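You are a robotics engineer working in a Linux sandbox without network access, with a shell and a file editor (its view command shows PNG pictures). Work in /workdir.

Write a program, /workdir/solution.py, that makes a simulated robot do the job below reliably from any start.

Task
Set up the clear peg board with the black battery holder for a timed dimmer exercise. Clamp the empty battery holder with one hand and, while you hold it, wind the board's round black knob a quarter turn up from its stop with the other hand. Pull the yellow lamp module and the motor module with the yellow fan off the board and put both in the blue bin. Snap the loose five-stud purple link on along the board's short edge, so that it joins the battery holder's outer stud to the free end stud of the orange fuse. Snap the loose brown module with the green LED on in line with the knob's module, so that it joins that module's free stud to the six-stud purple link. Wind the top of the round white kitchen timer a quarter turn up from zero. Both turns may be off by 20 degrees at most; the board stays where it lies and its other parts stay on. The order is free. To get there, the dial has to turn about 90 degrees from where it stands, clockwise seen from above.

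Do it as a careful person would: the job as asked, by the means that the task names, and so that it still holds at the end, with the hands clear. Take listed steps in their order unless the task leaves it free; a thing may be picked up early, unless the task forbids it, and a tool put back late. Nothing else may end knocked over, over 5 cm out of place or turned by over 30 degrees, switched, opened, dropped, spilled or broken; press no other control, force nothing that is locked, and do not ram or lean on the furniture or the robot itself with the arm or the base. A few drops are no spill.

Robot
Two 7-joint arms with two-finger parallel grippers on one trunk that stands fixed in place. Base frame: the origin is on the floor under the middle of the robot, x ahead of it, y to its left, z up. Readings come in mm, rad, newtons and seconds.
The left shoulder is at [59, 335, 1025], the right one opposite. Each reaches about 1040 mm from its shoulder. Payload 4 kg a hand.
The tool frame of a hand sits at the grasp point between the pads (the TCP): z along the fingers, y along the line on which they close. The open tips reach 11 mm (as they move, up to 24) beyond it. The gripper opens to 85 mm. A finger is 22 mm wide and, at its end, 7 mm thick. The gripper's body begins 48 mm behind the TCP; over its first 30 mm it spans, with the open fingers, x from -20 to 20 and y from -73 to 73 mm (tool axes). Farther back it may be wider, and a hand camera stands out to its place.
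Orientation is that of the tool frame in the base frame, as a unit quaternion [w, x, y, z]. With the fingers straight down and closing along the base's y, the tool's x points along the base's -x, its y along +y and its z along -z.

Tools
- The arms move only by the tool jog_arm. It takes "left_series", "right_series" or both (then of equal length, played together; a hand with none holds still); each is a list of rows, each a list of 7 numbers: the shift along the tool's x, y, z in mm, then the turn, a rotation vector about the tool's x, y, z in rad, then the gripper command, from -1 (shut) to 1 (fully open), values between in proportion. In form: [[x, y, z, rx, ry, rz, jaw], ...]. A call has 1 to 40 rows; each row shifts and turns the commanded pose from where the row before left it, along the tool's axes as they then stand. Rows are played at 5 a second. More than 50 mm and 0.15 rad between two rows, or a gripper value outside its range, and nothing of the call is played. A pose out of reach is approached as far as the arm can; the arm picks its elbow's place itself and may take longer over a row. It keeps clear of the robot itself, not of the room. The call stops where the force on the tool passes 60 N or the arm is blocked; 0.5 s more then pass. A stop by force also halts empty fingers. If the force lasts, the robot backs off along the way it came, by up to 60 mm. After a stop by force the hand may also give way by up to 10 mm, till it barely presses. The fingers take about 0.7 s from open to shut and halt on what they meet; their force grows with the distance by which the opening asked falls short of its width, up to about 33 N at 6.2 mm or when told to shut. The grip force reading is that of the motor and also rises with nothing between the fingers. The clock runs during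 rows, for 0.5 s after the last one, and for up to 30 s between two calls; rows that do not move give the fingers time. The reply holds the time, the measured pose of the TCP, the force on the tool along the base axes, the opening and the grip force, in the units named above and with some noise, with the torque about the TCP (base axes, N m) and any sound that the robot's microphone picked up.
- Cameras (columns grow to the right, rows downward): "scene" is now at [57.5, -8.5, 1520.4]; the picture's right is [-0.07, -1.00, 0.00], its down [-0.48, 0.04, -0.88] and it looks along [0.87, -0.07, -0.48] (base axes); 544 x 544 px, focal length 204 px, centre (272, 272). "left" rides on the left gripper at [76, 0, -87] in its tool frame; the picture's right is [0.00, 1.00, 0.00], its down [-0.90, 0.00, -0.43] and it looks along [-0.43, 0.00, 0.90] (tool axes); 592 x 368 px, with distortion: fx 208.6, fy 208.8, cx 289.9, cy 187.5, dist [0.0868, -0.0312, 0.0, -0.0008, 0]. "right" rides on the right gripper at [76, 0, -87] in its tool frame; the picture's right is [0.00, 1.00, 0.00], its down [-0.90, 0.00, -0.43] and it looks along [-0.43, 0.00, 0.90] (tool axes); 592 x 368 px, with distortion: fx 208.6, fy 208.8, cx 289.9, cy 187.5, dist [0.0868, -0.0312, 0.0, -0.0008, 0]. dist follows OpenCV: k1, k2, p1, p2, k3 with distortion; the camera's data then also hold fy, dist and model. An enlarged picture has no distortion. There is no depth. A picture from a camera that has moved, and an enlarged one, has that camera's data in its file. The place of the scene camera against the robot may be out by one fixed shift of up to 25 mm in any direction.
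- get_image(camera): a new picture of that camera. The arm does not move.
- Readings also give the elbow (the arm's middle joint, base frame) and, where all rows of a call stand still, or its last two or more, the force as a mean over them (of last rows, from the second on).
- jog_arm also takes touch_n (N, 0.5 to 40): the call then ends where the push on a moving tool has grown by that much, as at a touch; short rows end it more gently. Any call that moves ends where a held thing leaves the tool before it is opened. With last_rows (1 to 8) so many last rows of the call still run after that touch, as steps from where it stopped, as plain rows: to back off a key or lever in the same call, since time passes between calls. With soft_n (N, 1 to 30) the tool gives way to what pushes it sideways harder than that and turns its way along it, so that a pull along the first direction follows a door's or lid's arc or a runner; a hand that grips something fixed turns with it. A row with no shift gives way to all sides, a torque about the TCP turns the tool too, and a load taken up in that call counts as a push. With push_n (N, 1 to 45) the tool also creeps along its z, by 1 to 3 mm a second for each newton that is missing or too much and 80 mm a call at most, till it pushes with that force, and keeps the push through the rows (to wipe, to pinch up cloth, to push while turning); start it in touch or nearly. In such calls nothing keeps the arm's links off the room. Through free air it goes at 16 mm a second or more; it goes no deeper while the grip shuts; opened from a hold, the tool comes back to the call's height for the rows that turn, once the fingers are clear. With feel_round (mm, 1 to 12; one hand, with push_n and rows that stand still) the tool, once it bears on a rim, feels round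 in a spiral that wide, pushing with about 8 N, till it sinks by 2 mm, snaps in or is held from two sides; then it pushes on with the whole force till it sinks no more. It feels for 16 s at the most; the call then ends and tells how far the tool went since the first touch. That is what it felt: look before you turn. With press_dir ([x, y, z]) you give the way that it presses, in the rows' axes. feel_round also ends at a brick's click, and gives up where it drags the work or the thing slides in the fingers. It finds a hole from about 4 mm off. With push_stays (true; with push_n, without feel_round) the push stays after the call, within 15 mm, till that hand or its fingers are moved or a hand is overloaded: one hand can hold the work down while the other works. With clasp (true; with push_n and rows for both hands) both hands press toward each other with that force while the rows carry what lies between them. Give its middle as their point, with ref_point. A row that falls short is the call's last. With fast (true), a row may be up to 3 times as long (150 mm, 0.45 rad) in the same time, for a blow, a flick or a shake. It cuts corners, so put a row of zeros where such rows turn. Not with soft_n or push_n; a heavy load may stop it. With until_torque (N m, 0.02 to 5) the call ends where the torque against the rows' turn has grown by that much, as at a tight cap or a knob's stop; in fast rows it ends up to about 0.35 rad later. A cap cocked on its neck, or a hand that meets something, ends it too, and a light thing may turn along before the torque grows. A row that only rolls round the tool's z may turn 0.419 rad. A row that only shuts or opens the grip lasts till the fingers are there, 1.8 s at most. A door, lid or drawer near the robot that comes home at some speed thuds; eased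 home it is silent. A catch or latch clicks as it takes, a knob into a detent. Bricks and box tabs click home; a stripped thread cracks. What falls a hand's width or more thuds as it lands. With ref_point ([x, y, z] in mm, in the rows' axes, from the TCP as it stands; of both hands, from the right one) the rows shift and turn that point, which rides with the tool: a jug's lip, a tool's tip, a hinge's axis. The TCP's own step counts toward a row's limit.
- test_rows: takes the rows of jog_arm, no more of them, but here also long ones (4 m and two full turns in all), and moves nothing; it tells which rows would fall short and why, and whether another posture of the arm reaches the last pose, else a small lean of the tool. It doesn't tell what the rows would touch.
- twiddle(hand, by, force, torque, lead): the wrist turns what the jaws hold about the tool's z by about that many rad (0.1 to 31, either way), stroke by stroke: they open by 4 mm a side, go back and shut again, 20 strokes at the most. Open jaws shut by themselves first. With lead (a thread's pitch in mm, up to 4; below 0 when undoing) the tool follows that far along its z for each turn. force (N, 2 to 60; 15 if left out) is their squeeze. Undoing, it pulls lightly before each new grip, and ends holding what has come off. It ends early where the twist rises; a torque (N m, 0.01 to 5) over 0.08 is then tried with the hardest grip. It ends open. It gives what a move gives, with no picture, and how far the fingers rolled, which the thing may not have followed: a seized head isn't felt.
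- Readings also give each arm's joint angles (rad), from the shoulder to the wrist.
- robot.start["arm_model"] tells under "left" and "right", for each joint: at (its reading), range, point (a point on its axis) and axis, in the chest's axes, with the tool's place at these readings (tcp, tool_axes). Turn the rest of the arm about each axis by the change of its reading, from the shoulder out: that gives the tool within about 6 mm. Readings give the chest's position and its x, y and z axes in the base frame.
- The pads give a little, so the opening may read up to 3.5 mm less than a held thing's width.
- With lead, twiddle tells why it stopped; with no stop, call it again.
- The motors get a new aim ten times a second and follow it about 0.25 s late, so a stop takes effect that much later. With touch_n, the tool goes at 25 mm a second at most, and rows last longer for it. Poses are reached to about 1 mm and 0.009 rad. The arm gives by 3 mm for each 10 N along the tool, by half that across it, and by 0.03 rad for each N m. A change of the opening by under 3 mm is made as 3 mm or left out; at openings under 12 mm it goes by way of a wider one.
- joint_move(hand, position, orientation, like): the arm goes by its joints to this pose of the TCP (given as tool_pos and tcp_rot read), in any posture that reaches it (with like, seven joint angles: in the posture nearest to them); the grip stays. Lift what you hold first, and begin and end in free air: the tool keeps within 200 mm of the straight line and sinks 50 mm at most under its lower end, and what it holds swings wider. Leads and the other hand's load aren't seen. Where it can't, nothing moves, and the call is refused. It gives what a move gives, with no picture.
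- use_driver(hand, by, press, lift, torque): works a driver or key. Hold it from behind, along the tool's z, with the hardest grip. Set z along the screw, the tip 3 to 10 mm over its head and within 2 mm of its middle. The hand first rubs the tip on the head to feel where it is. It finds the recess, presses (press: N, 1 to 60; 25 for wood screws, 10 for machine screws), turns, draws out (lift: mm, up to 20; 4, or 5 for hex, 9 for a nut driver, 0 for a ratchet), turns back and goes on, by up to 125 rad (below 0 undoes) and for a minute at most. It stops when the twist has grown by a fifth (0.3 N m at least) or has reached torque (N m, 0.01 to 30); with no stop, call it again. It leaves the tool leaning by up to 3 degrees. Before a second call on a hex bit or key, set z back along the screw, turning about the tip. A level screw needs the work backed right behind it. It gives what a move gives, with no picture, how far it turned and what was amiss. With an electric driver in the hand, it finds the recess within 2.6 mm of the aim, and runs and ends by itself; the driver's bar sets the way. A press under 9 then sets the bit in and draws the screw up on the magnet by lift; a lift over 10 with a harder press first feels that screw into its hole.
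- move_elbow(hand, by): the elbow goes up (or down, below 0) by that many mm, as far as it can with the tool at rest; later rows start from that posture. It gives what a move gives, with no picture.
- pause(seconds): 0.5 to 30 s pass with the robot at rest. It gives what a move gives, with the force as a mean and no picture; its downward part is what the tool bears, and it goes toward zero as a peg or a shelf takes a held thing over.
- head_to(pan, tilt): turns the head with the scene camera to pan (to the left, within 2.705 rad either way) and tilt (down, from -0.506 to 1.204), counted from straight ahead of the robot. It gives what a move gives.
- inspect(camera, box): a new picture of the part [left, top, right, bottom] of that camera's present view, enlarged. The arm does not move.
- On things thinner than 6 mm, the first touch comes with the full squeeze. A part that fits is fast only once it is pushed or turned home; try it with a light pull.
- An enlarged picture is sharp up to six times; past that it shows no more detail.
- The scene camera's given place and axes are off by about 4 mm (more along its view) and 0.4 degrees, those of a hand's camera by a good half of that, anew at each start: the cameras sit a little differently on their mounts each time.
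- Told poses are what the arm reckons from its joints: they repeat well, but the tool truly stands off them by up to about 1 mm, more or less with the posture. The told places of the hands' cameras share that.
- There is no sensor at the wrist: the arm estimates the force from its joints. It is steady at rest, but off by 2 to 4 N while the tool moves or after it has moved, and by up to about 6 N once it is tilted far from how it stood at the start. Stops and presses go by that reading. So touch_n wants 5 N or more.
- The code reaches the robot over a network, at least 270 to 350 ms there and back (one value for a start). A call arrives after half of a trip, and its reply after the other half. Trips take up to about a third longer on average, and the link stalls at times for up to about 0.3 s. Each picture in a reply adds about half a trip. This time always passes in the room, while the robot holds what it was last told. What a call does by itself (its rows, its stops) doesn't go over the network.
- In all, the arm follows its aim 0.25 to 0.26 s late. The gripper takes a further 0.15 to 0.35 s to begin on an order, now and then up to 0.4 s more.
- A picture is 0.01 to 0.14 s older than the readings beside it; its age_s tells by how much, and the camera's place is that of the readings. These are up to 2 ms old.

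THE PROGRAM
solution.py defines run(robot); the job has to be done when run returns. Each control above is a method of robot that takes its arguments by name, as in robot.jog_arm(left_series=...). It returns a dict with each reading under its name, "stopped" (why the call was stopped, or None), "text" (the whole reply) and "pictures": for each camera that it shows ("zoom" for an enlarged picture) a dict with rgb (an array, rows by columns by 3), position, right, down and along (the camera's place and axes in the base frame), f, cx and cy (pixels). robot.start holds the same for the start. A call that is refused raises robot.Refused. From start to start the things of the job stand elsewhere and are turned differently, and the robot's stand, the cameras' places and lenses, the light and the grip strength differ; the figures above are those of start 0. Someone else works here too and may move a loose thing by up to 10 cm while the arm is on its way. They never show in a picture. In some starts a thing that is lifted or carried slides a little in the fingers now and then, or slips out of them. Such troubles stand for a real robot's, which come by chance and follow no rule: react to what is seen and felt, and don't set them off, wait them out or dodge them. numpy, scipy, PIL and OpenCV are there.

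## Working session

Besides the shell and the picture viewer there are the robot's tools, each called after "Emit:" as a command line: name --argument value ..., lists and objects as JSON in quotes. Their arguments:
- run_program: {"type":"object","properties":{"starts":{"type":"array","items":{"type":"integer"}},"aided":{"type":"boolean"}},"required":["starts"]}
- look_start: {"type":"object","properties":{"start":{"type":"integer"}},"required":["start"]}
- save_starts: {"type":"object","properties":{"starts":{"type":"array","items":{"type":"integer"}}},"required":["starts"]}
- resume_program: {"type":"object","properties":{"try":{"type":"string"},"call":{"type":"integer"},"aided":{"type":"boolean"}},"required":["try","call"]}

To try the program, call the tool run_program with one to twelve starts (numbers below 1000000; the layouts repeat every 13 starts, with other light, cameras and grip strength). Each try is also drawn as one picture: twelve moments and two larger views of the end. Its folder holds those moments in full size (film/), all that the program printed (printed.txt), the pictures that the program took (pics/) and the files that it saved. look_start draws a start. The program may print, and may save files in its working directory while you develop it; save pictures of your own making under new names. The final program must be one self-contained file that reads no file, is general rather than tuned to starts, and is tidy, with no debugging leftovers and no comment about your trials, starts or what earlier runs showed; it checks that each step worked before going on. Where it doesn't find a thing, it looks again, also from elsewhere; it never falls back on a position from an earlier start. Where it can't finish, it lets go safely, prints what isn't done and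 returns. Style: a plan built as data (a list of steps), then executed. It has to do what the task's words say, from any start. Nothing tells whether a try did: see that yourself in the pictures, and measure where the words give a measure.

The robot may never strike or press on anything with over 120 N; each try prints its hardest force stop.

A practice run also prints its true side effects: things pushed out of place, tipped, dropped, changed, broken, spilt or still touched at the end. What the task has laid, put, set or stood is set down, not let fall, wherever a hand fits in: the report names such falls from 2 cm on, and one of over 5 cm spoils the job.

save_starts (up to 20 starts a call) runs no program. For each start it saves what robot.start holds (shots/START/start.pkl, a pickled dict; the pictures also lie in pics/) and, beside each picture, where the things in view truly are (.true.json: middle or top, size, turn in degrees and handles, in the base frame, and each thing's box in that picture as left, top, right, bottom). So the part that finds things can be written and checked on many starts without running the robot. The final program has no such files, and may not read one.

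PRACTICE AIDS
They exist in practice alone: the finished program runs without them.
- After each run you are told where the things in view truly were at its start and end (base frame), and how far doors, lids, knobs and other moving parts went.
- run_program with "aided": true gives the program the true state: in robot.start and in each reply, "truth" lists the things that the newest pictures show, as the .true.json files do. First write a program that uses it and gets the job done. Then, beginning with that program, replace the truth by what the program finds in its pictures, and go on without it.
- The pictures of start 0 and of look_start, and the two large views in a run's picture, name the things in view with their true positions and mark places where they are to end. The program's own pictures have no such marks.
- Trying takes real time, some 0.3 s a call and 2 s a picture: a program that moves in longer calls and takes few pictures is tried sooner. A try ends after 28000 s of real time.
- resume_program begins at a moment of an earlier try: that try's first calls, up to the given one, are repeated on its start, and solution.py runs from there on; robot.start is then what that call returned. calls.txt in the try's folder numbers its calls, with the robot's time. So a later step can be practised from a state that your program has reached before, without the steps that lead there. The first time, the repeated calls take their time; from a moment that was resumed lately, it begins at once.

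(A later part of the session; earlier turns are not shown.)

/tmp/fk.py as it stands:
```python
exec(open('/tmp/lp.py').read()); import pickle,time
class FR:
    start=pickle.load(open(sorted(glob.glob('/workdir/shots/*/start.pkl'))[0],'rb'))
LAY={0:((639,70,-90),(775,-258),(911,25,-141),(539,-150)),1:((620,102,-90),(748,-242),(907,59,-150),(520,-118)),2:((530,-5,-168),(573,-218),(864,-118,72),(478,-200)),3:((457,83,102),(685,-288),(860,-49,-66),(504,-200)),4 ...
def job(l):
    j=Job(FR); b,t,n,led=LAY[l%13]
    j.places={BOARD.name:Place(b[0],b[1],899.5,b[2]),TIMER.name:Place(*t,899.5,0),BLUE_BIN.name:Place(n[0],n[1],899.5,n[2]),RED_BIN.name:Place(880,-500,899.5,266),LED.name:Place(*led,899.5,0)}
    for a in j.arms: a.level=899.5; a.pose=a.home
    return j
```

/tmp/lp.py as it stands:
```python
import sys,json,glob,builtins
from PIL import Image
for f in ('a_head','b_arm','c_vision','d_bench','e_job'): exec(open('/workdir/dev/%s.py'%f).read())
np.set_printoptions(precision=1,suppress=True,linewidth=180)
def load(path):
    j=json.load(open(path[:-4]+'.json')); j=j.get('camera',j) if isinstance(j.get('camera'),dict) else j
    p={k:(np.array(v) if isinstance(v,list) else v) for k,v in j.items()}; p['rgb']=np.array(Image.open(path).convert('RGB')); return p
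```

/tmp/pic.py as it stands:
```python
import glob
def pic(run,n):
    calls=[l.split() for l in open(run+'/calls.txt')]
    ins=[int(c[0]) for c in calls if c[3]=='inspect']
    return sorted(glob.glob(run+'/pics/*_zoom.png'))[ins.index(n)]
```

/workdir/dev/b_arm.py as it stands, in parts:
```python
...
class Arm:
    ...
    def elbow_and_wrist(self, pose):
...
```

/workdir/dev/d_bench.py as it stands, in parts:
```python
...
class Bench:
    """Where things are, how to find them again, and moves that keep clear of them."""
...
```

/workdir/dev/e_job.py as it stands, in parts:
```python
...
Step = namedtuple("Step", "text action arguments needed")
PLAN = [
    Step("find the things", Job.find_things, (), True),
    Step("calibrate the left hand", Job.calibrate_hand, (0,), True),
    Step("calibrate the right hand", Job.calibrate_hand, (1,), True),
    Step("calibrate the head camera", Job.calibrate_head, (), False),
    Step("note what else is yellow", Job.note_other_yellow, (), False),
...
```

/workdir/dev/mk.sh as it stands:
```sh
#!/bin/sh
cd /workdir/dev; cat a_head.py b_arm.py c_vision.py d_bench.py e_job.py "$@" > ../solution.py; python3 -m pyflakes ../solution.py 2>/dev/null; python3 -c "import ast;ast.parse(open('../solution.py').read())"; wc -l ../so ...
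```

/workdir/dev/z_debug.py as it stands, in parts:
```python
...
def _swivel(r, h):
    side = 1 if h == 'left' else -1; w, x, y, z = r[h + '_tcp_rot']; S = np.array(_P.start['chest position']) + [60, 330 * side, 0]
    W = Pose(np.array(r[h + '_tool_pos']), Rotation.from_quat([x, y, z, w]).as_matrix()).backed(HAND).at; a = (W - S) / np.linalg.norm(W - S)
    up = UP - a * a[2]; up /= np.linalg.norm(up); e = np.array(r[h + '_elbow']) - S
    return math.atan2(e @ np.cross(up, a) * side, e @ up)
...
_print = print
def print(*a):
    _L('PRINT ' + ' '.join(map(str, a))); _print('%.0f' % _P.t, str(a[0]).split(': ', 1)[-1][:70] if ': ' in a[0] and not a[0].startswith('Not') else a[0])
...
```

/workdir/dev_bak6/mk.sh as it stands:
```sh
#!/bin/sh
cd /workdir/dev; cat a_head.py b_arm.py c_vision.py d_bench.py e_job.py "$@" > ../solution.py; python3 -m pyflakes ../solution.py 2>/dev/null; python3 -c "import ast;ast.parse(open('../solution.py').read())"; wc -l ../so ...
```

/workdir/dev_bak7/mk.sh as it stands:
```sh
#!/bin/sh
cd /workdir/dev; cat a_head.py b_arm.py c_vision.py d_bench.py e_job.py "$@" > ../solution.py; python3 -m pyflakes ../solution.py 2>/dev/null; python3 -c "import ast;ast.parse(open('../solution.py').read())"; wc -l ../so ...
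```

```bash
cd /workdir/runs; sed -n '/put the lamp/,/put the fan/p' 064_start3011/log.txt | cut -c1-200 | head -70
```

```text
 49  93.4 == put the lamp module in the blue bin 
 50 108.7   jog l n=22  p=[ 806.3   45.9 1106.2] F=[ 0.  -1.1 -0.1] w=0.0 g=26 q7=0.00 sw=0.05  
 51 108.7 MEASURE l blue bin ok [911.    1.  899.  292.5] truth None
 51 108.7 WAY_INTO_BIN ('left', 14.3, array([853.2, -50. , 986.5]))
 51 108.7 WAY_INTO_BIN ('left', 14.2, array([859.2, -44.4, 981.4]))
 51 108.7 WAY_INTO_BIN ('left', 38.4, array([867.4, -42.9, 982.9]))
 51 108.7 WAY_INTO_BIN ('left', 72.0, array([869.2, -42.3, 983.2]))
 51 108.7 WAY_INTO_BIN ('right', 13.5, array([829.9, -38.4, 982.5]))
 51 108.7 WAY_INTO_BIN ('right', 20.1, array([858.7, -13.5, 986.6]))
 51 108.7 WAY_INTO_BIN ('right', 97.2, array([865.8,  -9.4, 988.4]))
 52 118.5   jog l n=21  p=[ 298.8  469.2 1178.8] F=[-1.2 -1.8  0.6] w=0.0 g=26 q7=0.49 sw=0.07  
 53 126.0   jog r n=30  p=[ 458.1  193.7 1068.9] F=[-3.   2.  -0.8] w=31.9 g=0 q7=1.60 sw=0.55  
 54 127.2   jog r n=2  p=[ 458.1  193.9 1030.6] F=[-1.2  0.4  1. ] w=31.9 g=0 q7=1.51 sw=0.53  
 55 127.2 MEASURE r peg board ok [519.  177.3 899.8 -92.7] truth None
 56 130.2   jog r n=4  p=[437.5 194.5 995.7] F=[ 0.4  2.4 -1.5] w=31.9 g=0 q7=1.40 sw=0.54  
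 57 131.5   jog r n=2  p=[450.1 194.7 978.5] F=[-1.1  2.1 -1.1] w=31.9 g=0 q7=1.40 sw=0.54  
 58 134.4   jog r n=10 {'touch_n': 8.0} p=[479.7 193.5 938.2] F=[-1.6 -0.8 -1.4] w=31.9 g=0 q7=1.38 sw=0.53  
 59 136.2   jog r n=2  p=[478.9 193.6 938. ] F=[-1.9 -1.1 -1.6] w=22.3 g=35 q7=1.38 sw=0.53  
 60 138.3   jog r n=6  p=[479.2 193.1 962.3] F=[-0.9  0.5 -0.2] w=22.3 g=34 q7=1.43 sw=0.54  ['heard: pop']
 61 139.7   jog r n=3  p=[449.8 194.9 978.8] F=[-1.4  2.  -0.3] w=22.3 g=35 q7=1.40 sw=0.52  
 61 139.7 WAY_INTO_BIN ('right', 13.4, array([832.7, -36.7, 982.5]))
 62 141.7   jog r n=3  p=[524.4 148.3 978.2] F=[-0.9  0.6 -0.8] w=22.3 g=35 q7=1.50 sw=0.53  
 63 148.0   jog r n=27  p=[ 825.9  -39.7 1117.5] F=[-3.1  1.8 -1.3] w=22.3 g=35 q7=-0.56 sw=0.34  
 64 148.0 MEASURE r blue bin ok [911.    2.  899.8 292.5] truth None
 65 150.3   jog r n=24 {'touch_n': 8.0} p=[ 826.6  -38.5 1093.3] F=[-1.3  1.5 -2. ] w=0.0 g=28 q7=-0.61 sw=0.31 5 (right hand): the held thing left the tool; the commanded  ['heard: thud']
 66 152.2   jog r n=2  p=[ 826.6  -38.3 1093.2] F=[-1.3  1.7 -1.7] w=30.7 g=0 q7=-0.61 sw=0.30  
 67 153.6   jog r n=3  p=[ 826.1  -39.9 1117.5] F=[-0.9  3.  -2.2] w=30.7 g=0 q7=-0.56 sw=0.33  
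 67 153.6 PRINT put the lamp module in the blue bin: the lamp module slipped out of the fingers
 68 158.9   jog r n=22  p=[ 298.5 -468.4 1179. ] F=[ 0.4 -0.4  2.8] w=30.7 g=0 q7=0.58 sw=-0.04  
 69 161.3   joi r n=0  p=[ 299.7 -469.6 1179.5] F=[-0.4 -0.5  1.3] w=30.7 g=0 q7=0.54 sw=0.02  
 92 180.0   jog l n=15  p=[ 416.8   66.7 1098.4] F=[-0.7 -1.3  1.5] w=0.0 g=27 q7=0.08 sw=-0.04  
 94 183.0   jog l n=8  p=[ 397.9  270.7 1098.1] F=[ 0.1 -1.7 -0.5] w=0.0 g=26 q7=0.13 sw=-0.06  
 96 186.5   jog l n=10  p=[ 666.4  262.5 1097.6] F=[-0.9 -1.2  0.4] w=0.0 g=26 q7=-0.04 sw=0.07  
 98 191.0   jog l n=15  p=[ 299.4  468.4 1181.9] F=[ 0.3 -0.6  0.2] w=0.0 g=26 q7=0.51 sw=0.04  
102 198.8   jog l n=16  p=[ 632.4  165.9 1065. ] F=[ 0.  -1.9  3.6] w=85.2 g=0 q7=-1.24 sw=0.08  
104 203.6   jog l n=17  p=[ 565.8  133.7 1071.2] F=[-0.5 -1.1  0.9] w=85.2 g=0 q7=-0.07 sw=0.12  
106 208.4   jog l n=17  p=[ 592.8   65.3 1065.8] F=[-2.7  1.1 -0.1] w=85.2 g=0 q7=1.17 sw=0.34  
107 208.4 FIT_POSE (4, -0.18, array([604.6, 119. , 899.8,   4.5]), array([568.7, 115. , 955.2]), 127, -9, None)
108 215.9   jog l n=19  p=[ 677.    47.6 1099.3] F=[ 0.5 -2.7  1. ] w=85.2 g=0 q7=-0.11 sw=0.16  
110 221.2   jog l n=19  p=[ 300.1  469.8 1181.6] F=[-1.1 -0.6  0.7] w=85.2 g=0 q7=0.51 sw=0.04  
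111 225.1   jog r n=15  p=[ 417.6  -68.1 1099.5] F=[ 0.5  1.8 -0.9] w=30.7 g=0 q7=0.16 sw=-0.08  
113 229.6   jog r n=15  p=[ 299.7 -469.8 1180.1] F=[-0.4  1.2  0. ] w=30.7 g=0 q7=0.53 sw=0.03  
115 234.7   jog r n=15  p=[ 671.5 -310.2 1065.1] F=[-1.5  2.3 -0.3] w=85.2 g=0 q7=-1.29 sw=0.08  
117 239.5   jog r n=17  p=[ 775.8 -267.8 1072.8] F=[-1.   0.2  0.3] w=85.2 g=0 q7=0.01 sw=0.05  
119 244.3   jog r n=17  p=[ 664.8 -244.2 1065.6] F=[-1.  -0.9 -0.5] w=85.2 g=0 q7=1.31 sw=0.03  
120 244.3 FIT_POSE (1, 0.6, array([1036.6, -245.5,  899.8,   10.5]), array([1016.4, -199. ,  925.8]), 95, -159, None)
120 244.3 WAY_INTO_BIN ('right', 32.0, array([841. , -28.1, 967.8]))
121 253.0   jog r n=26  p=[ 957.8 -194.8  979. ] F=[-2.   0.  -2.2] w=28.3 g=0 q7=-0.50 sw=-0.27  
122 256.6   jog r n=14 {'touch_n': 8.0} p=[1015.7 -200.   940.7] F=[-0.4  1.3 -0.6] w=28.3 g=0 q7=-0.47 sw=-0.22  
123 258.3   jog r n=2  p=[1015.6 -200.1  939.6] F=[-0.2  1.3 -1.1] w=0.0 g=28 q7=-0.47 sw=-0.23  
124 260.1   jog r n=2  p=[1015.6 -200.1  939.6] F=[-0.2  1.2 -1.1] w=28.8 g=0 q7=-0.47 sw=-0.23  
125 262.2   jog r n=6  p=[ 957.4 -195.6  978.2] F=[-1.4  2.  -1.5] w=28.8 g=0 q7=-0.51 sw=-0.28  
125 262.2 PRINT put the lamp module in the blue bin: the fingers did not close on the lamp module
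126 268.3   jog r n=26  p=[ 300.2 -468.2 1182. ] F=[ 1.3  1.1 -0.8] w=28.8 g=0 q7=0.48 sw=0.08  
149 286.8   jog l n=15  p=[ 418.    66.4 1099.4] F=[ 0.6 -0.5  3.1] w=85.2 g=0 q7=0.13 sw=-0.06  
151 289.9   jog l n=8  p=[ 396.3  271.  1098.5] F=[ 0.3 -1.4  1.3] w=85.2 g=0 q7=0.24 sw=-0.16  
153 293.7   jog l n=10  p=[ 667.1  261.4 1099.5] F=[-0.4 -0.3  0.9] w=85.2 g=0 q7=-0.14 sw=0.14  
155 297.2   jog l n=9  p=[ 676.2   48.  1100. ] F=[ 1.4 -1.1  1.3] w=85.2 g=0 q7=-0.19 sw=0.25  
157 302.6   jog l n=19  p=[ 298.6  469.6 1178.4] F=[-0.4 -0.5  0.4] w=85.2 g=0 q7=0.54 sw=0.02  
158 306.7   jog r n=15  p=[ 417.4  -67.8 1097.8] F=[-1.5  3.4  0.4] w=28.8 g=0 q7=0.07 sw=-0.03  
160 311.3   jog r n=15  p=[ 302.5 -470.8 1182.2] F=[-0.2 -0.1  0.4] w=28.8 g=0 q7=0.49 sw=0.08  
164 318.6   jog r n=15  p=[ 671.2 -309.2 1066.9] F=[-0.6  1.5  0.4] w=84.7 g=0 q7=-1.24 sw=-0.19  
166 323.5   jog r n=17  p=[ 775.2 -268.4 1071.2] F=[-1.7 -0.3  0.4] w=84.7 g=0 q7=0.06 sw=-0.20  
168 328.3   jog r n=17  p=[ 665.8 -244.4 1066.1] F=[-1.   0.   1.5] w=84.7 g=0 q7=1.38 sw=-0.27  
169 328.3 FIT_POSE (1, 0.6, array([1036.6, -245.5,  899.8,   10.5]), array([ 976.1, -234.2,  949.2]), 94, -165, None)
169 328.3 WAY_INTO_BIN ('right', 31.2, array([840.1, -28.5, 967.3]))
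169 328.3 WAY_INTO_BIN ('right', 31.4, array([840.7, -28.3, 967.6]))
169 328.3 WAY_INTO_BIN ('right', 35.6, array([828.2, -30.6, 966.2]))
170 338.8   jog r n=22  p=[ 928.2 -233.4 1014.1] F=[-0.9  1.2 -0.5] w=28.3 g=0 q7=-0.07 sw=-0.33  
171 342.4   jog r n=14 {'touch_n': 8.0} p=[ 977.8 -234.6  964.7] F=[-0.3  2.7 -3. ] w=28.3 g=0 q7=-0.13 sw=-0.34  
```

```bash
cd /workdir/runs; cat /tmp/q32.py; cat ../dev/y_elbow.py; python3 - <<'E'
import re,glob,collections
import numpy as np
mx={}
for f in sorted(glob.glob('0[56]*_start*/log.txt')):
    sw=[float(x) for x in re.findall(r'sw=(-?[\d.]+)',open(f).read())]
    if sw: mx[f[:-8]]=(min(sw),max(sw))
print(len(mx),{k:v for k,v in mx.items() if v[0]<-0.7 or v[1]>0.8})
E
python3 - <<'E'
import pickle,numpy as np,cv2
F=pickle.load(open('/workdir/runs/064_start3011/fits.pkl','rb'))
ims=[cv2.resize(v[0]['rgb'],(400,400)) for v in F[0]['views']]+[cv2.resize(F[1]['views'][0][0]['rgb'],(400,400))]
cv2.imwrite('/tmp/a.png',np.hstack(ims)[...,::-1])
E
```

```text
exec(open('/tmp/fk.py').read()); exec(open('/tmp/pic.py').read())
import re
parts={p.name:p for p in (LAMP,FAN,LINK,LED)}
for run in sys.argv[1:]:
    run='/workdir/runs/'+run; F=pickle.load(open(run+'/fits.pkl','rb')); log=open(run+'/log.txt').read().splitlines()
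    ends=[int(l.split()[0]) for l in log if 'FIT_POSE' in l]
    ins=[int(c[0]) for c in (l.split() for l in open(run+'/calls.txt')) if c[3]=='inspect']
    for s,e in list(zip(F,ends))[:8]:
        b=[l for l in log if 'MEASURE' in l and 'peg board ok' in l and int(l.split()[0])<e][-1]
        j=job(int(run.split('start')[1])); j.seated=[]; j.places[BOARD.name]=Place(*map(float,re.search(r'\[(.*?)\]',b).group(1).split()))
        part=parts[s['part']]; c=np.array(s['truth']['centre']); V=[]
        for (p,m),n in zip(s['views'],[n for n in ins if n<=e][-4:]):
            raw=load(pic(run,n))['rgb'].astype(np.float32); ok=p['rgb'][...,2]<250
            V.append(View(dict(p,rgb=raw*(p['rgb'][ok].mean(0)/raw[ok].mean(0)).astype(np.float32)),m))
        t=time.time(); sc,P=fit_pose(j.masked(part,V),part,Place(*s['rough']))
        mid={'lamp module':16,'fan module':16.8,'five-stud link':5,'LED module':6}[part.name]
        print(run[-4:],part.name[:4],'fit %.2f'%sc,'err',P.point([0,0,mid])-c,'tilt',round(math.degrees(math.acos(P.axes[2,2]))),s['truth']['tilt'],'yaw',round(wrap(2*(bearing(P.axes[:,0])-s['truth']['yaw']))/2),'%.0fs'%(time.time()-t))


def _elb(self):
    for arm in self.arms:
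      n = arm.name
      for q3 in (0.0, -0.3):
        q = np.array(arm.reading[n + '_joint angles']); print('start', q.round(2).tolist(), round(_swivel(arm.reading, n), 2))
        like = q.copy(); like[0] += q3 - like[2]; like[2] = q3; like[1] = -0.09; like[4] = 0; like[6] = 0.52
        r = arm.reading = self.robot.joint_move(hand=n, position=list(arm.reading[n + '_tool_pos']), orientation=list(arm.reading[n + '_tcp_rot']), like=like.tolist())
        print(np.array(r[n + '_joint angles']).round(2).tolist(), round(_swivel(r, n), 2))
        arm.pose = arm.measured
        self.go(arm, Pose(np.array([598.0, 271 * arm.side, 1085]), attitude(0, -16)))
        print(np.array(arm.reading[n + '_joint angles']).round(2).tolist(), round(_swivel(arm.reading, n), 2))
        self.park(arm)
PLAN[:] = [Step('elbow', _elb, (), False)]
42 {'056_start8': (0.11, 0.82), '057_start8': (-0.73, 0.58), '059_start3571': (-0.05, 0.85), '061_start2013': (-0.03, 1.92), '061_start2016': (-0.12, 1.47), '064_start3007': (-0.25, 0.92), '064_start3008': (-0.18, 1.55), '064_start3011': (-0.74, 0.73)}
```

View /tmp/a.png

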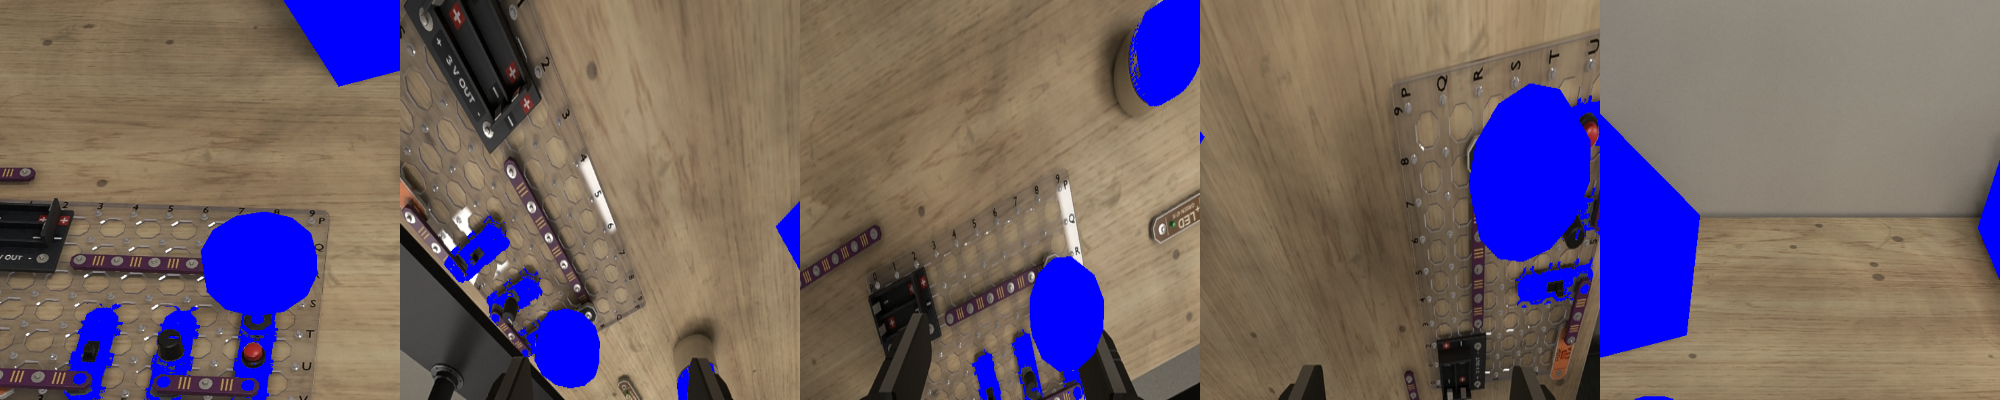

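View /workdir/runs/064_start3011/film.png

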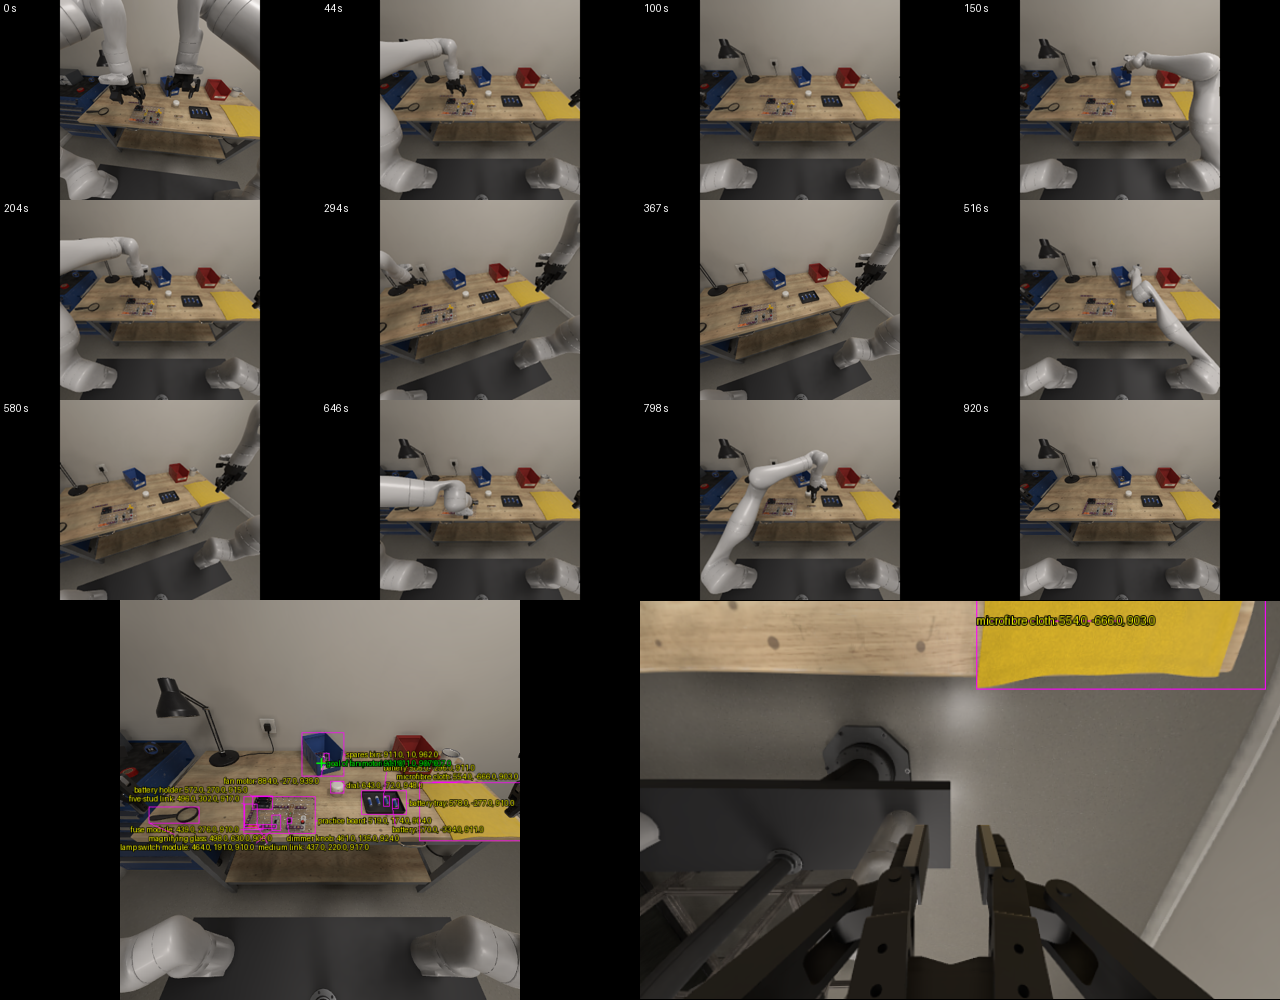

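```bash
cd /workdir/dev; cat > y_elbow.py <<'E'


def _elb(self):
    arm = self.arms[0]; n = arm.name
    def show():
        r = arm.reading
        _print(r['time'], np.array(r[n + '_joint angles']).round(2).tolist(), round(_swivel(r, n), 2), r[n + '_elbow'], r[n + '_tool_pos'], r[n + '_width'], arm.elbow_and_wrist(arm.measured)[0])
    show()
    sag = arm.elbow_and_wrist(arm.measured)[0][2] - arm.reading[n + '_elbow'][2]
    arm.reading = self.robot.move_elbow(hand=n, by=float(sag)); show(); _print(arm.reading['text'][:300])
    arm.reading = self.robot.move_elbow(hand=n, by=50.0); show(); _print(arm.reading['text'][:300])
PLAN[:] = [Step('elbow', _elb, (), False)]
_init = Bench.__init__
def _i(self, robot):
    robot.start.setdefault('pictures', {}); _init(self, robot)
Bench.__init__ = _i
E
./mk.sh z_debug.py y_elbow.py
```

```text
1870 ../solution.py
```

Emit:
resume_program --try "064_start3008" --call 84

```text
start 3008: the program ran to its end; ended at 206 s after 2 calls; force stops 0; side effects: fan motor is still touched; picture: runs/065_start3008/film.png
truly, at the start (base frame, mm): battery holder middle [404.0, 57.0, 915.0], turned 78.0 degrees; dimmer knob middle [536.0, 172.0, 924.0], turned to 0.0 degrees (shut 0.0, open 270.0); lamp module middle [469.0, 129.0, 928.0], turned 78.0 degrees; spares bin middle [817.0, 171.0, 962.0], turned 70.0 degrees; fan motor middle [493.0, 239.0, 929.0], turned 78.0 degrees; practice board middle [472.0, 143.0, 904.0], turned 78.0 degrees; dial middle [856.0, -119.0, 948.0], turned to 0.0 degrees (shut 0.0, open 355.0); fan middle [493.0, 239.0, 950.0], turned to -0.0 degrees (shut 0.0, open 360.0); six-stud link middle [451.0, 176.0, 910.0], turned 78.0 degrees; green led module middle [513.0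, -200.0, 906.0], turned 0.0 degrees; fuse module middle [533.0, 29.0, 910.0], turned 78.0 degrees; medium link middle [545.0, 84.0, 917.0], turned 78.0 degrees; fan key middle [547.0, 227.0, 920.0], slid to -0.0 (shut 0.0, open 3.0); dimmer module middle [536.0, 172.0, 911.0], turned 78.0 degrees; push key module middle [547.0, 227.0, 911.0], turned 78.0 degrees; lamp switch module middle [524.0, 117.0, 910.0], turned 78.0 degrees
truly, at the end (base frame, mm): battery holder middle [403.0, 59.0, 915.0], turned 78.0 degrees; dimmer knob middle [535.0, 173.0, 924.0], turned to 0.0 degrees (shut 0.0, open 270.0); lamp module middle [804.0, 185.0, 922.0], turned 120.0 degrees; spares bin middle [817.0, 171.0, 962.0], turned 70.0 degrees; fan motor middle [736.0, 171.0, 1079.0], turned -107.0 degrees; practice board middle [471.0, 144.0, 904.0], turned 78.0 degrees; dial middle [856.0, -119.0, 948.0], turned to 0.0 degrees (shut 0.0, open 355.0); fan middle [719.0, 172.0, 1091.0], turned to -0.8 degrees (shut 0.0, open 360.0); five-stud link middle [643.0, 230.0, 905.0], turned 0.0 degrees; medium link middle [568.0, 194.0, 917.0], turned 78.0 degrees; desk lamp plug middle [986.0, 310.0, 1060.0], turned -90.0 degrees; medium link middle [544.0, 85.0, 917.0], turned 78.0 degrees; push key module middle [547.0, 228.0, 911.0], turned 78.0 degrees; dimmer module middle [535.0, 173.0, 911.0], turned 78.0 degrees; lamp switch module middle [523.0, 118.0, 910.0], turned 78.0 degrees; fuse module middle [532.0, 30.0, 910.0], turned 78.0 degrees
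truly, parts that move: dimmer knob turns from 0 (shut) to 270 (open) degrees: 0 at the start, 0 to 0 on the way, 0 at the end; dial turns from 0 (shut) to 355 (open) degrees: 0 at the start, 0 to 0 on the way, 0 at the end; fan turns from 0 (shut) to 360 (open) degrees: -0 at the start, -0.8 to -0 on the way, -0.8 at the end; fan key slides from 0 (shut) to 3 (open) mm: -0 at the start, -0 to -0 on the way, -0 at the end
202.8 [3.06, -0.99, 1.57, 0.87, 1.58, 1.65, -0.39] 1.33 [407.8, 347.9, 1261.1] [748.6, 156.4, 1111.8] 22.4 [ 313.2  262.4 1353.8]
204.1 [3.06, -0.97, 1.63, 0.87, 1.53, 1.62, -0.39] 1.27 [402.0, 347.1, 1269.0] [748.8, 156.7, 1112.9] 22.4 [ 313.4  262.4 1353.7]
time: 204.1
left_tool_pos: [748.8, 156.7, 1112.9]
left_tcp_rot: [-0.105, 0.947, -0.178, 0.245]
left_contact_force: [0.3, 1.1, -0.9]
left_wrist_torque: [-0.05, -0.04, 0.03]
left_width: 22.4
left_gripper_force: 42.6
left_joint angles: [3.058, -0.967, 1.628, 0.869, 1.527, 1.623, -0.391]
left_elbow: [40
205.3 [3.06, -0.95, 1.66, 0.87, 1.49, 1.6, -0.39] 1.23 [399.1, 346.2, 1274.0] [748.8, 156.7, 1112.5] 22.4 [ 313.4  262.4 1353.7]
time: 205.3
left_tool_pos: [748.8, 156.7, 1112.5]
left_tcp_rot: [-0.105, 0.947, -0.178, 0.245]
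left_contact_force: [1.1, 1.1, 0.3]
left_wrist_torque: [0.0, 0.25, 0.06]
left_width: 22.4
left_gripper_force: 43.3
left_joint angles: [3.056, -0.953, 1.665, 0.869, 1.492, 1.604, -0.389]
left_elbow: [399.1,
205 All steps are done.
sounds
```

```bash
cd /workdir/runs; sed -n '72,85p' 064_start3008/calls.txt | cut -c1-250; ls 064_start3008 064_start3008/pics | head -20; python3 - <<'E'
import pickle
s=pickle.load(open('/workdir/shots/0/start.pkl','rb'))
for j in s['arm_model']['left']['joints'] if 'joints' in s['arm_model']['left'] else s['arm_model']['left']: print(j)
E
```

```text
72 160.7 s inspect
73 165.4 s jog_arm
74 165.8 s inspect
75 178.9 s jog_arm
76 179.3 s inspect
77 181.9 s jog_arm
78 183.2 s jog_arm
79 186.4 s jog_arm
80 188.2 s jog_arm
81 190.3 s jog_arm
82 191.9 s jog_arm
83 195.0 s jog_arm
84 202.8 s jog_arm
85 205.3 s jog_arm
064_start3008:
calls.txt
film
film.png
log.txt
pics
printed.txt
solution.py

064_start3008/pics:
000_left.json
000_left.png
000_right.json
000_right.png
000_scene.json
000_scene.png
008_scene.json
008_scene.png
009_zoom.json
009_zoom.png
at
range
point
axis
slides
tcp
tool_axes
```

```bash
cd /workdir/runs; python3 - <<'E'
import pickle,numpy as np
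s=pickle.load(open('/workdir/shots/0/start.pkl','rb'))
for k,v in s['arm_model']['left'].items(): print(k,np.round(v,2).tolist())
E
cat /tmp/fk.py; cat ../dev/kin0.py; sed -n '50,57p' 064_start3008/log.txt | cut -c1-150
```

```text
at [-0.24, 0.11, 0.67, 1.21, -0.07, 1.84, -2.26]
range [[-3.05, 3.05], [-2.2, 2.2], [-3.05, 3.05], [0.03, 2.53], [-3.05, 3.05], [-2.04, 2.04], [-3.05, 3.05]]
point [[60.0, 330.0, -128.4], [58.7, 335.2, 0.0], [80.2, 347.1, 209.0], [108.2, 348.8, 417.6], [240.5, 500.3, 472.4], [305.3, 579.3, 500.5], [305.6, 578.9, 333.0]]
axis [[0.0, 0.0, -1.0], [-0.24, 0.97, 0.0], [0.11, 0.03, 0.99], [-0.78, 0.62, 0.07], [0.61, 0.75, 0.26], [-0.77, 0.63, -0.0], [0.0, -0.0, -1.0]]
exec(open('/tmp/lp.py').read()); import pickle,time
class FR:
    start=pickle.load(open(sorted(glob.glob('/workdir/shots/*/start.pkl'))[0],'rb'))
LAY={0:((639,70,-90),(775,-258),(911,25,-141),(539,-150)),1:((620,102,-90),(748,-242),(907,59,-150),(520,-118)),2:((530,-5,-168),(573,-218),(864,-118,72),(478,-200)),3:((457,83,102),(685,-288),(860,-49,-66),(504,-200)),4:((467,28,-43),(747,-395),(870,-93,-160),(531,-250)),5:((472,143,78),(856,-119),(817,171,70),(513,-200)),6:((657,20,-90),(851,-308),(894,-32,-169),(557,-200)),7:((459,54,178),(599,-367),(781,-115,176),(402,-150)),8:((520,177,-93),(644,-70),(911,1,-67),(520,-92)),9:((532,153,-90),(613,-91),(829,-56,31),(520,-100)),10:((490,151,159),(815,4),(797,186,-4),(470,-57)),11:((541,70,-90),(764,-139),(766,292,6),(441,-150)),12:((556,20,-90),(712,-218),(904,152,-39),(456,-200))}
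def job(l):
    j=Job(FR); b,t,n,led=LAY[l%13]
    j.places={BOARD.name:Place(b[0],b[1],899.5,b[2]),TIMER.name:Place(*t,899.5,0),BLUE_BIN.name:Place(n[0],n[1],899.5,n[2]),RED_BIN.name:Place(880,-500,899.5,266),LED.name:Place(*led,899.5,0)}
    for a in j.arms: a.level=899.5; a.pose=a.home
    return j
import numpy as np, pickle
from scipy.spatial.transform import Rotation as Rot
def rod(a,t):
    K=np.array([[0,-a[2],a[1]],[a[2],0,-a[0]],[-a[1],a[0],0]])
    return np.eye(3)+np.sin(t)*K+(1-np.cos(t))*K@K
class Arm:
    def __init__(s,start,h):
        m=start['arm_model'][h]; c=np.array(start['chest position'])
        s.q0=np.array(m['at']); s.lim=np.array(m['range']); s.P=np.array(m['point'])+c
        s.A=np.array(m['axis']); s.A/=np.linalg.norm(s.A,axis=1)[:,None]
        s.tcp=np.array(m['tcp'])+c; s.R0=np.array(m['tool_axes']).T
    def fk(s,q):
        R=np.eye(3);t=np.zeros(3);P=[];A=[]
        for i in range(7):
            P.append(R@s.P[i]+t);A.append(R@s.A[i])
            Ri=rod(s.A[i],q[i]-s.q0[i]); t=t+R@(s.P[i]-Ri@s.P[i]); R=R@Ri
        return R@s.tcp+t,R@s.R0,np.array(P),np.array(A)
if __name__=='__main__':
    np.set_printoptions(precision=2,suppress=True)
    for k in [0,1,5]:
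        st=pickle.load(open(f'shots/{k}/start.pkl','rb'))
        for h in ['left','right']:
            a=Arm(st,h); p,R,P,A=a.fk(np.zeros(7)); print(k,h,p,'\n',R,'\n',np.c_[P,A]); print(st[h+'_joint angles'])
    st=pickle.load(open(f'shots/0/start.pkl','rb'))
    a=Arm(st,'right'); print(a.fk([0.283, 0.958, -0.103, 0.463, -0.056, 2.058, 2.766])[0],[574.6, -129.7, 1025.4])
    a=Arm(st,'left'); print(a.fk([-0.098, 0.85, -0.045, 0.527, 0.061, 2.047, -3.06])[0],[595.6, 383.2, 1066.5])
 60 138.2   jog l n=12  p=[ 773.9  171.2 1069.6] F=[ 1.2 -0.2  0.7] w=22.4 g=43 q7=-0.77 sw=-0.08  
 61 138.2 MEASURE l blue bin ok [818.5 171.  899.2  69.8] truth None
 62 145.2   jog l n=26 {'touch_n': 8.0} p=[814.1 193.7 950.5] F=[-0.6 -1.1  2.1] w=22.4 g=43 q7=-0.79 sw=-0.11  
 63 147.5   jog l n=7 {'touch_n': 5.0} p=[818.8 195.3 934.3] F=[-0.3 -0.6  5.1] w=22.4 g=43 q7=-0.79 sw=-0.11  
 64 149.1   jog l n=2  p=[819.2 196.3 931. ] F=[-0.2  1.3  0.8] w=31.2 g=0 q7=-0.79 sw=-0.11  
 65 152.7   jog l n=13  p=[ 772.2  172.3 1069.1] F=[ 0.2 -1.   0.1] w=31.2 g=0 q7=-0.77 sw=-0.10  
 66 157.5   jog l n=19  p=[ 300.8  472.  1177.2] F=[ 0.5 -0.4  0.4] w=31.2 g=0 q7=0.50 sw=0.08  
 72 157.5 == put the fan module in the blue bin Traceback (most recent call last):
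  File "<stdin>", line 3, in <module>
    return _wrapfunc(a, 'round', decimals=decimals, out=out)
    return _wrapit(obj, method, *args, **kwds)
    result = getattr(arr, method)(*args, **kwds)
numpy._core._exceptions._UFuncOutputCastingError: Cannot cast ufunc 'multiply' output from dtype('float64') to dtype('bool') with casting rule 'same_kind'
```

```bash
cd /workdir/runs; sed -n '/snap on the LED/,/wind the timer/p' 064_start3009/log.txt | cut -c1-170 | head -42; echo; sed -n '/put the lamp/,/put the fan/p' 064_start3010/log.txt | cut -c1-170 | sed -n '14,60p'
```

```text
154 366.3 == snap on the LED module 
155 371.8   jog l n=18  p=[ 300.1  469.5 1180. ] F=[-0.8 -1.8 -1.7] w=0.0 g=28 q7=0.54 sw=0.01  
156 376.3   jog r n=17  p=[ 556.  -213.6  995.1] F=[-1.4  0.   1. ] w=34.8 g=0 q7=1.25 sw=0.15  
157 376.3 MEASURE r LED module ok [ 556.1 -199.5  900.    -0.2] truth None
158 378.3   jog r n=1  p=[ 555.7 -213.4  975.8] F=[-0.7  0.5  0.1] w=34.8 g=0 q7=1.25 sw=0.15  
159 381.3   jog r n=10 {'touch_n': 8.0} p=[ 554.8 -213.4  925. ] F=[ 0.4 -0.8  2.1] w=34.8 g=0 q7=1.24 sw=0.15  
160 383.0   jog r n=2  p=[ 555.9 -213.6  926.1] F=[-0.9  0.   1.6] w=22.4 g=36 q7=1.24 sw=0.15  
161 385.2   jog r n=6  p=[ 555.7 -213.8  950.1] F=[-0.1  1.1 -0.6] w=22.4 g=35 q7=1.25 sw=0.15  
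162 386.8   jog r n=3  p=[ 555.7 -212.8  976.5] F=[ 1.  -0.4 -2.7] w=22.4 g=36 q7=1.25 sw=0.15  
163 390.8   jog r n=15  p=[ 640.8  -27.6 1006.5] F=[-0.3 -0.9  0.3] w=22.4 g=36 q7=-0.45 sw=-0.04  
164 390.8 MEASURE r peg board ok [655.9  17.1 900.  -90.1] truth None
165 393.6   jog r n=1  p=[641.7 -25.2 988.5] F=[-1.6  0.3  0.6] w=22.4 g=36 q7=-0.45 sw=-0.04  
166 393.6 OFF_HOLD (array([-1.5,  1.2,  0. ]), None)
167 396.9   jog r n=9 {'touch_n': 5.0} p=[643.1 -25.4 944.9] F=[-0.7  0.5  1.9] w=22.4 g=36 q7=-0.44 sw=-0.05  
168 398.4   jog r n=3 {'touch_n': 5.0} p=[644.1 -26.2 939.4] F=[-0.8 -0.2  4.4] w=22.4 g=36 q7=-0.45 sw=-0.05  
168 398.4 RELEASE LED module [658.3 -26.4 913.3] err [ 2.5 -1.5  1.1]
169 400.2   jog r n=2  p=[643.  -26.2 936.3] F=[-0.4 -0.8  1.6] w=31.2 g=0 q7=-0.45 sw=-0.05  
170 402.1   jog r n=5  p=[640.8 -24.7 988.7] F=[ 0.  -0.4 -0.2] w=31.2 g=0 q7=-0.46 sw=-0.04  
171 403.7   jog r n=3  p=[ 652.7  -27.3 1014. ] F=[ 0.9 -0.4  0.9] w=34.4 g=0 q7=-0.44 sw=-0.03  
172 403.7 MEASURE r LED module ok [657.3 -26.  913.7 -91. ] truth None
173 405.6   jog r n=1  p=[653.4 -27.9 994.5] F=[-0.3  0.5  0. ] w=34.4 g=0 q7=-0.45 sw=-0.04  
174 405.6 MEASURE r peg board ok [656.8  15.8 900.  -90.2] truth None
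174 405.6 OFF_SEAT 0.9
175 409.1   jog r n=2  p=[653.4 -28.  994.2] F=[0.  0.4 0.3] w=0.0 g=27 q7=-0.45 sw=-0.04  
176 412.1   jog r n=10 {'touch_n': 8.0} p=[655.4 -27.  948.9] F=[-0.5  0.3  0.7] w=0.0 g=27 q7=-0.44 sw=-0.04  
177 414.8   jog r n=10 {'touch_n': 5.0} p=[655.6 -26.8 945.1] F=[-2.  -0.6  1.6] w=0.0 g=26 q7=-0.44 sw=-0.05 9 (right hand): the force on the tool changed by as much as 
178 417.1   jog r n=7 {'push_n': 14} p=[655.9 -26.5 944. ] F=[-5.  -2.4 13.5] w=0.0 g=26 q7=-0.44 sw=-0.04  
179 419.4   jog r n=7 {'push_n': 18} p=[656.  -26.4 943.9] F=[-5.8 -3.3 17. ] w=0.0 g=26 q7=-0.44 sw=-0.04  
180 421.7   jog r n=7 {'push_n': 24} p=[656.2 -26.4 943.7] F=[-7.7 -4.  24.2] w=0.0 g=26 q7=-0.44 sw=-0.05  
181 423.6   jog r n=5  p=[654.5 -27.9 977. ] F=[0.7 0.9 0.2] w=0.0 g=26 q7=-0.45 sw=-0.04  
181 423.6 PRINT snap on the LED module: the LED module did not snap
182 429.1   jog r n=21  p=[ 299.7 -468.3 1183.1] F=[1.  0.7 0.1] w=0.0 g=26 q7=0.46 sw=0.10  
183 431.4   joi r n=0  p=[ 300.1 -470.  1179.9] F=[-0.1  0.3  2.6] w=0.0 g=26 q7=0.52 sw=0.03  
191 441.3   jog r n=17  p=[ 623.6  -99.3 1068. ] F=[-0.5  1.   0.2] w=84.8 g=0 q7=-1.30 sw=0.25  
193 446.3   jog r n=17  p=[ 633.8  -45.  1071.9] F=[-0.6 -1.1  0.5] w=84.8 g=0 q7=-0.09 sw=0.21  
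195 451.4   jog r n=17  p=[ 579.4  -18.8 1066.2] F=[0.7 0.2 0.1] w=84.8 g=0 q7=1.21 sw=0.34  
196 451.4 FIT_POSE (4, 0.86, array([670.8, -26. , 900. ,  90. ]), array([657.4, -26. , 913.5]), 3, -91, None)
197 467.3   jog r n=20  p=[ 651.7  -29.4 1009.6] F=[-0.4 -1.   0.6] w=34.8 g=0 q7=-0.55 sw=0.27  
198 471.2   jog r n=15 {'touch_n': 8.0} p=[655.6 -26.8 938.6] F=[ 1.  -0.9  1.6] w=34.8 g=0 q7=-0.57 sw=0.23  
199 473.0   jog r n=2  p=[655.6 -26.7 939.2] F=[ 1.1 -0.7  1.9] w=22.4 g=35 q7=-0.57 sw=0.24  
200 475.2   jog r n=6  p=[655.7 -27.2 963.8] F=[ 0.4  0.6 -2.9] w=22.4 g=36 q7=-0.56 sw=0.24  
201 476.9   jog r n=4  p=[ 650.7  -29.5 1010.1] F=[-0.1 -0.4 -1.6] w=22.4 g=36 q7=-0.55 sw=0.25  

 54 118.0   jog r n=2  p=[472.5  55.3 986. ] F=[1.7 1.2 1. ] w=32.0 g=0 q7=0.81 sw=0.32  
 55 121.0   jog r n=11 {'touch_n': 8.0} p=[473.3  71.5 939.5] F=[0.1 1.  0.4] w=32.0 g=0 q7=0.79 sw=0.33  
 56 122.6   jog r n=2  p=[473.3  71.5 939.3] F=[0.3 1.  0.6] w=22.4 g=39 q7=0.79 sw=0.33  
 57 124.6   jog r n=6  p=[473.   72.1 964. ] F=[ 1.   1.2 -0.5] w=22.4 g=38 q7=0.78 sw=0.33  ['heard: pop']
 58 126.0   jog r n=3  p=[472.6  54.8 987. ] F=[ 0.1  1.6 -1. ] w=22.4 g=39 q7=0.81 sw=0.33  
 58 126.0 WAY_INTO_BIN ('right', 0.0, array([ 817.9, -130.5,  931.1]))
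 59 128.7   jog r n=5  p=[573.2  -5.9 986.3] F=[0.6 1.9 0.4] w=0.0 g=31 q7=0.99 sw=0.38 5 (right hand): the held thing left the tool; the commanded  
 59 128.7 PRINT put the lamp module in the blue bin: the lamp module slipped out of the fingers
 60 133.6   jog r n=20  p=[ 299.5 -470.6 1180.6] F=[ 0.2  1.3 -0.3] w=0.0 g=31 q7=0.54 sw=0.02  
 68 142.6   jog l n=18  p=[ 586.6   38.7 1066.1] F=[ 1.6  1.8 -0.3] w=85.1 g=0 q7=-1.26 sw=0.16  
 70 147.3   jog l n=17  p=[ 514.9   23.1 1070.7] F=[ 0.8 -0.5 -1.9] w=85.1 g=0 q7=-0.10 sw=0.16  
 72 152.0   jog l n=17  p=[ 526.2  -50.1 1066.4] F=[ 0.8  0.6 -0.3] w=85.1 g=0 q7=1.18 sw=0.39  
 73 152.0 FIT_POSE (4, 0.81, array([549.2,   0.1, 899.6,  -4.5]), array([530.6,   7.6, 920. ]), 25, -15, None)
 73 152.0 WAY_INTO_BIN ('left', 50.5, array([776.6, -55.1, 977.3]))
 73 152.0 WAY_INTO_BIN ('right', 1.8, array([ 796.4, -122.9,  940.2]))
 73 152.0 WAY_INTO_BIN ('right', 0.0, array([ 819.9, -108.3,  936.2]))
 74 167.7   jog l n=20  p=[ 300.7  470.1 1180. ] F=[1.  0.4 0.1] w=85.1 g=0 q7=0.50 sw=0.06  
 75 172.9   jog r n=19  p=[ 537.4    8.8 1019.2] F=[ 1.3  1.5 -1.3] w=32.0 g=0 q7=-0.96 sw=0.33  
 76 176.9   jog r n=14 {'touch_n': 8.0} p=[538.3   8.6 955.8] F=[1.4 1.1 0.3] w=32.0 g=1 q7=-0.98 sw=0.34 14 (right hand): the force on the tool changed by as much as 
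 77 178.9   jog r n=6  p=[ 537.1    8.7 1019.8] F=[-0.8  2.1 -0.9] w=32.0 g=0 q7=-0.96 sw=0.34  
 77 178.9 PRINT put the lamp module in the blue bin: the right hand met something on its way in
 78 183.6   jog r n=19  p=[ 298.8 -469.6 1181.6] F=[ 1.2  1.5 -1.8] w=32.0 g=0 q7=0.53 sw=0.02  
 86 192.1   jog r n=17  p=[ 567.1  -50.9 1065.5] F=[ 0.9  1.2 -0.5] w=85.1 g=0 q7=-1.27 sw=0.26  
 88 196.8   jog r n=17  p=[ 497.2  -37.2 1070. ] F=[0.1 0.9 0.5] w=85.1 g=0 q7=-0.18 sw=0.25  
 90 201.5   jog r n=17  p=[ 508.    37.5 1066.4] F=[ 0.7  1.4 -1.4] w=85.1 g=0 q7=1.06 sw=0.52  
 91 201.5 FIT_POSE (4, 0.85, array([531.2, -13.4, 899.6,  -3. ]), array([529.9,   8.2, 920.8]), 25, -16, None)
 91 201.5 WAY_INTO_BIN ('left', 50.5, array([776.7, -55.1, 977.3]))
 91 201.5 WAY_INTO_BIN ('right', 1.7, array([ 796.8, -123.4,  940.1]))
 91 201.5 WAY_INTO_BIN ('right', 0.0, array([ 821.2, -104.1,  936.3]))
 92 220.2   jog r n=22  p=[ 538.4    8.4 1023.4] F=[ 1.5  1.7 -0.9] w=32.0 g=0 q7=-0.95 sw=0.27  
 93 224.0   jog r n=15 {'touch_n': 8.0} p=[537.7   9.  955.2] F=[-0.7  1.2  2.9] w=32.0 g=1 q7=-0.98 sw=0.28  
 94 225.8   jog r n=2  p=[539.2   9.5 956. ] F=[0.7 2.  3.7] w=15.7 g=39 q7=-0.98 sw=0.28  
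 95 228.0   jog r n=6  p=[538.2   8.7 976.6] F=[-0.4  0.4 -1.5] w=12.5 g=39 q7=-0.97 sw=0.28  
 96 229.6   jog r n=4  p=[ 538.5    8.1 1023.7] F=[ 0.5  1.1 -1.6] w=12.5 g=39 q7=-0.95 sw=0.28  
 96 229.6 WAY_INTO_BIN ('right', 0.0, array([820.5, -89. , 939.5]))
 97 232.3   jog r n=4  p=[ 639.4  -33.4 1022.2] F=[-0.6  1.8 -1.4] w=12.5 g=39 q7=-0.74 sw=0.34  
 98 234.9   jog r n=8  p=[ 764.9  -85.4 1075.2] F=[ 0.5  2.1 -0.4] w=12.5 g=39 q7=-0.52 sw=0.24  
 99 234.9 MEASURE r blue bin ok [ 780.  -115.5  899.6  175.5] truth None
100 241.4   jog r n=26 {'touch_n': 8.0} p=[814.6 -88.2 954.4] F=[ 0.3  1.5 -0.1] w=12.5 g=39 q7=-0.55 sw=0.29  
101 244.2   jog r n=7 {'touch_n': 5.0} p=[820.3 -89.  940.2] F=[1.1 0.7 0.8] w=12.5 g=39 q7=-0.55 sw=0.28 7 (right hand): the force on the tool changed by as much as  
102 245.8   jog r n=2  p=[820.2 -88.9 939.9] F=[1.2 0.7 0.4] w=24.8 g=0 q7=-0.55 sw=0.28  
103 249.3   jog r n=13  p=[ 764.3  -84.6 1073.9] F=[ 0.3  1.1 -0.3] w=24.8 g=0 q7=-0.53 sw=0.27  
104 254.2   jog r n=20  p=[ 299.7 -471.8 1179.6] F=[ 0.9  1.5 -0.3] w=24.8 g=0 q7=0.54 sw=0.03  
110 254.2 == put the fan module in the blue bin 
```

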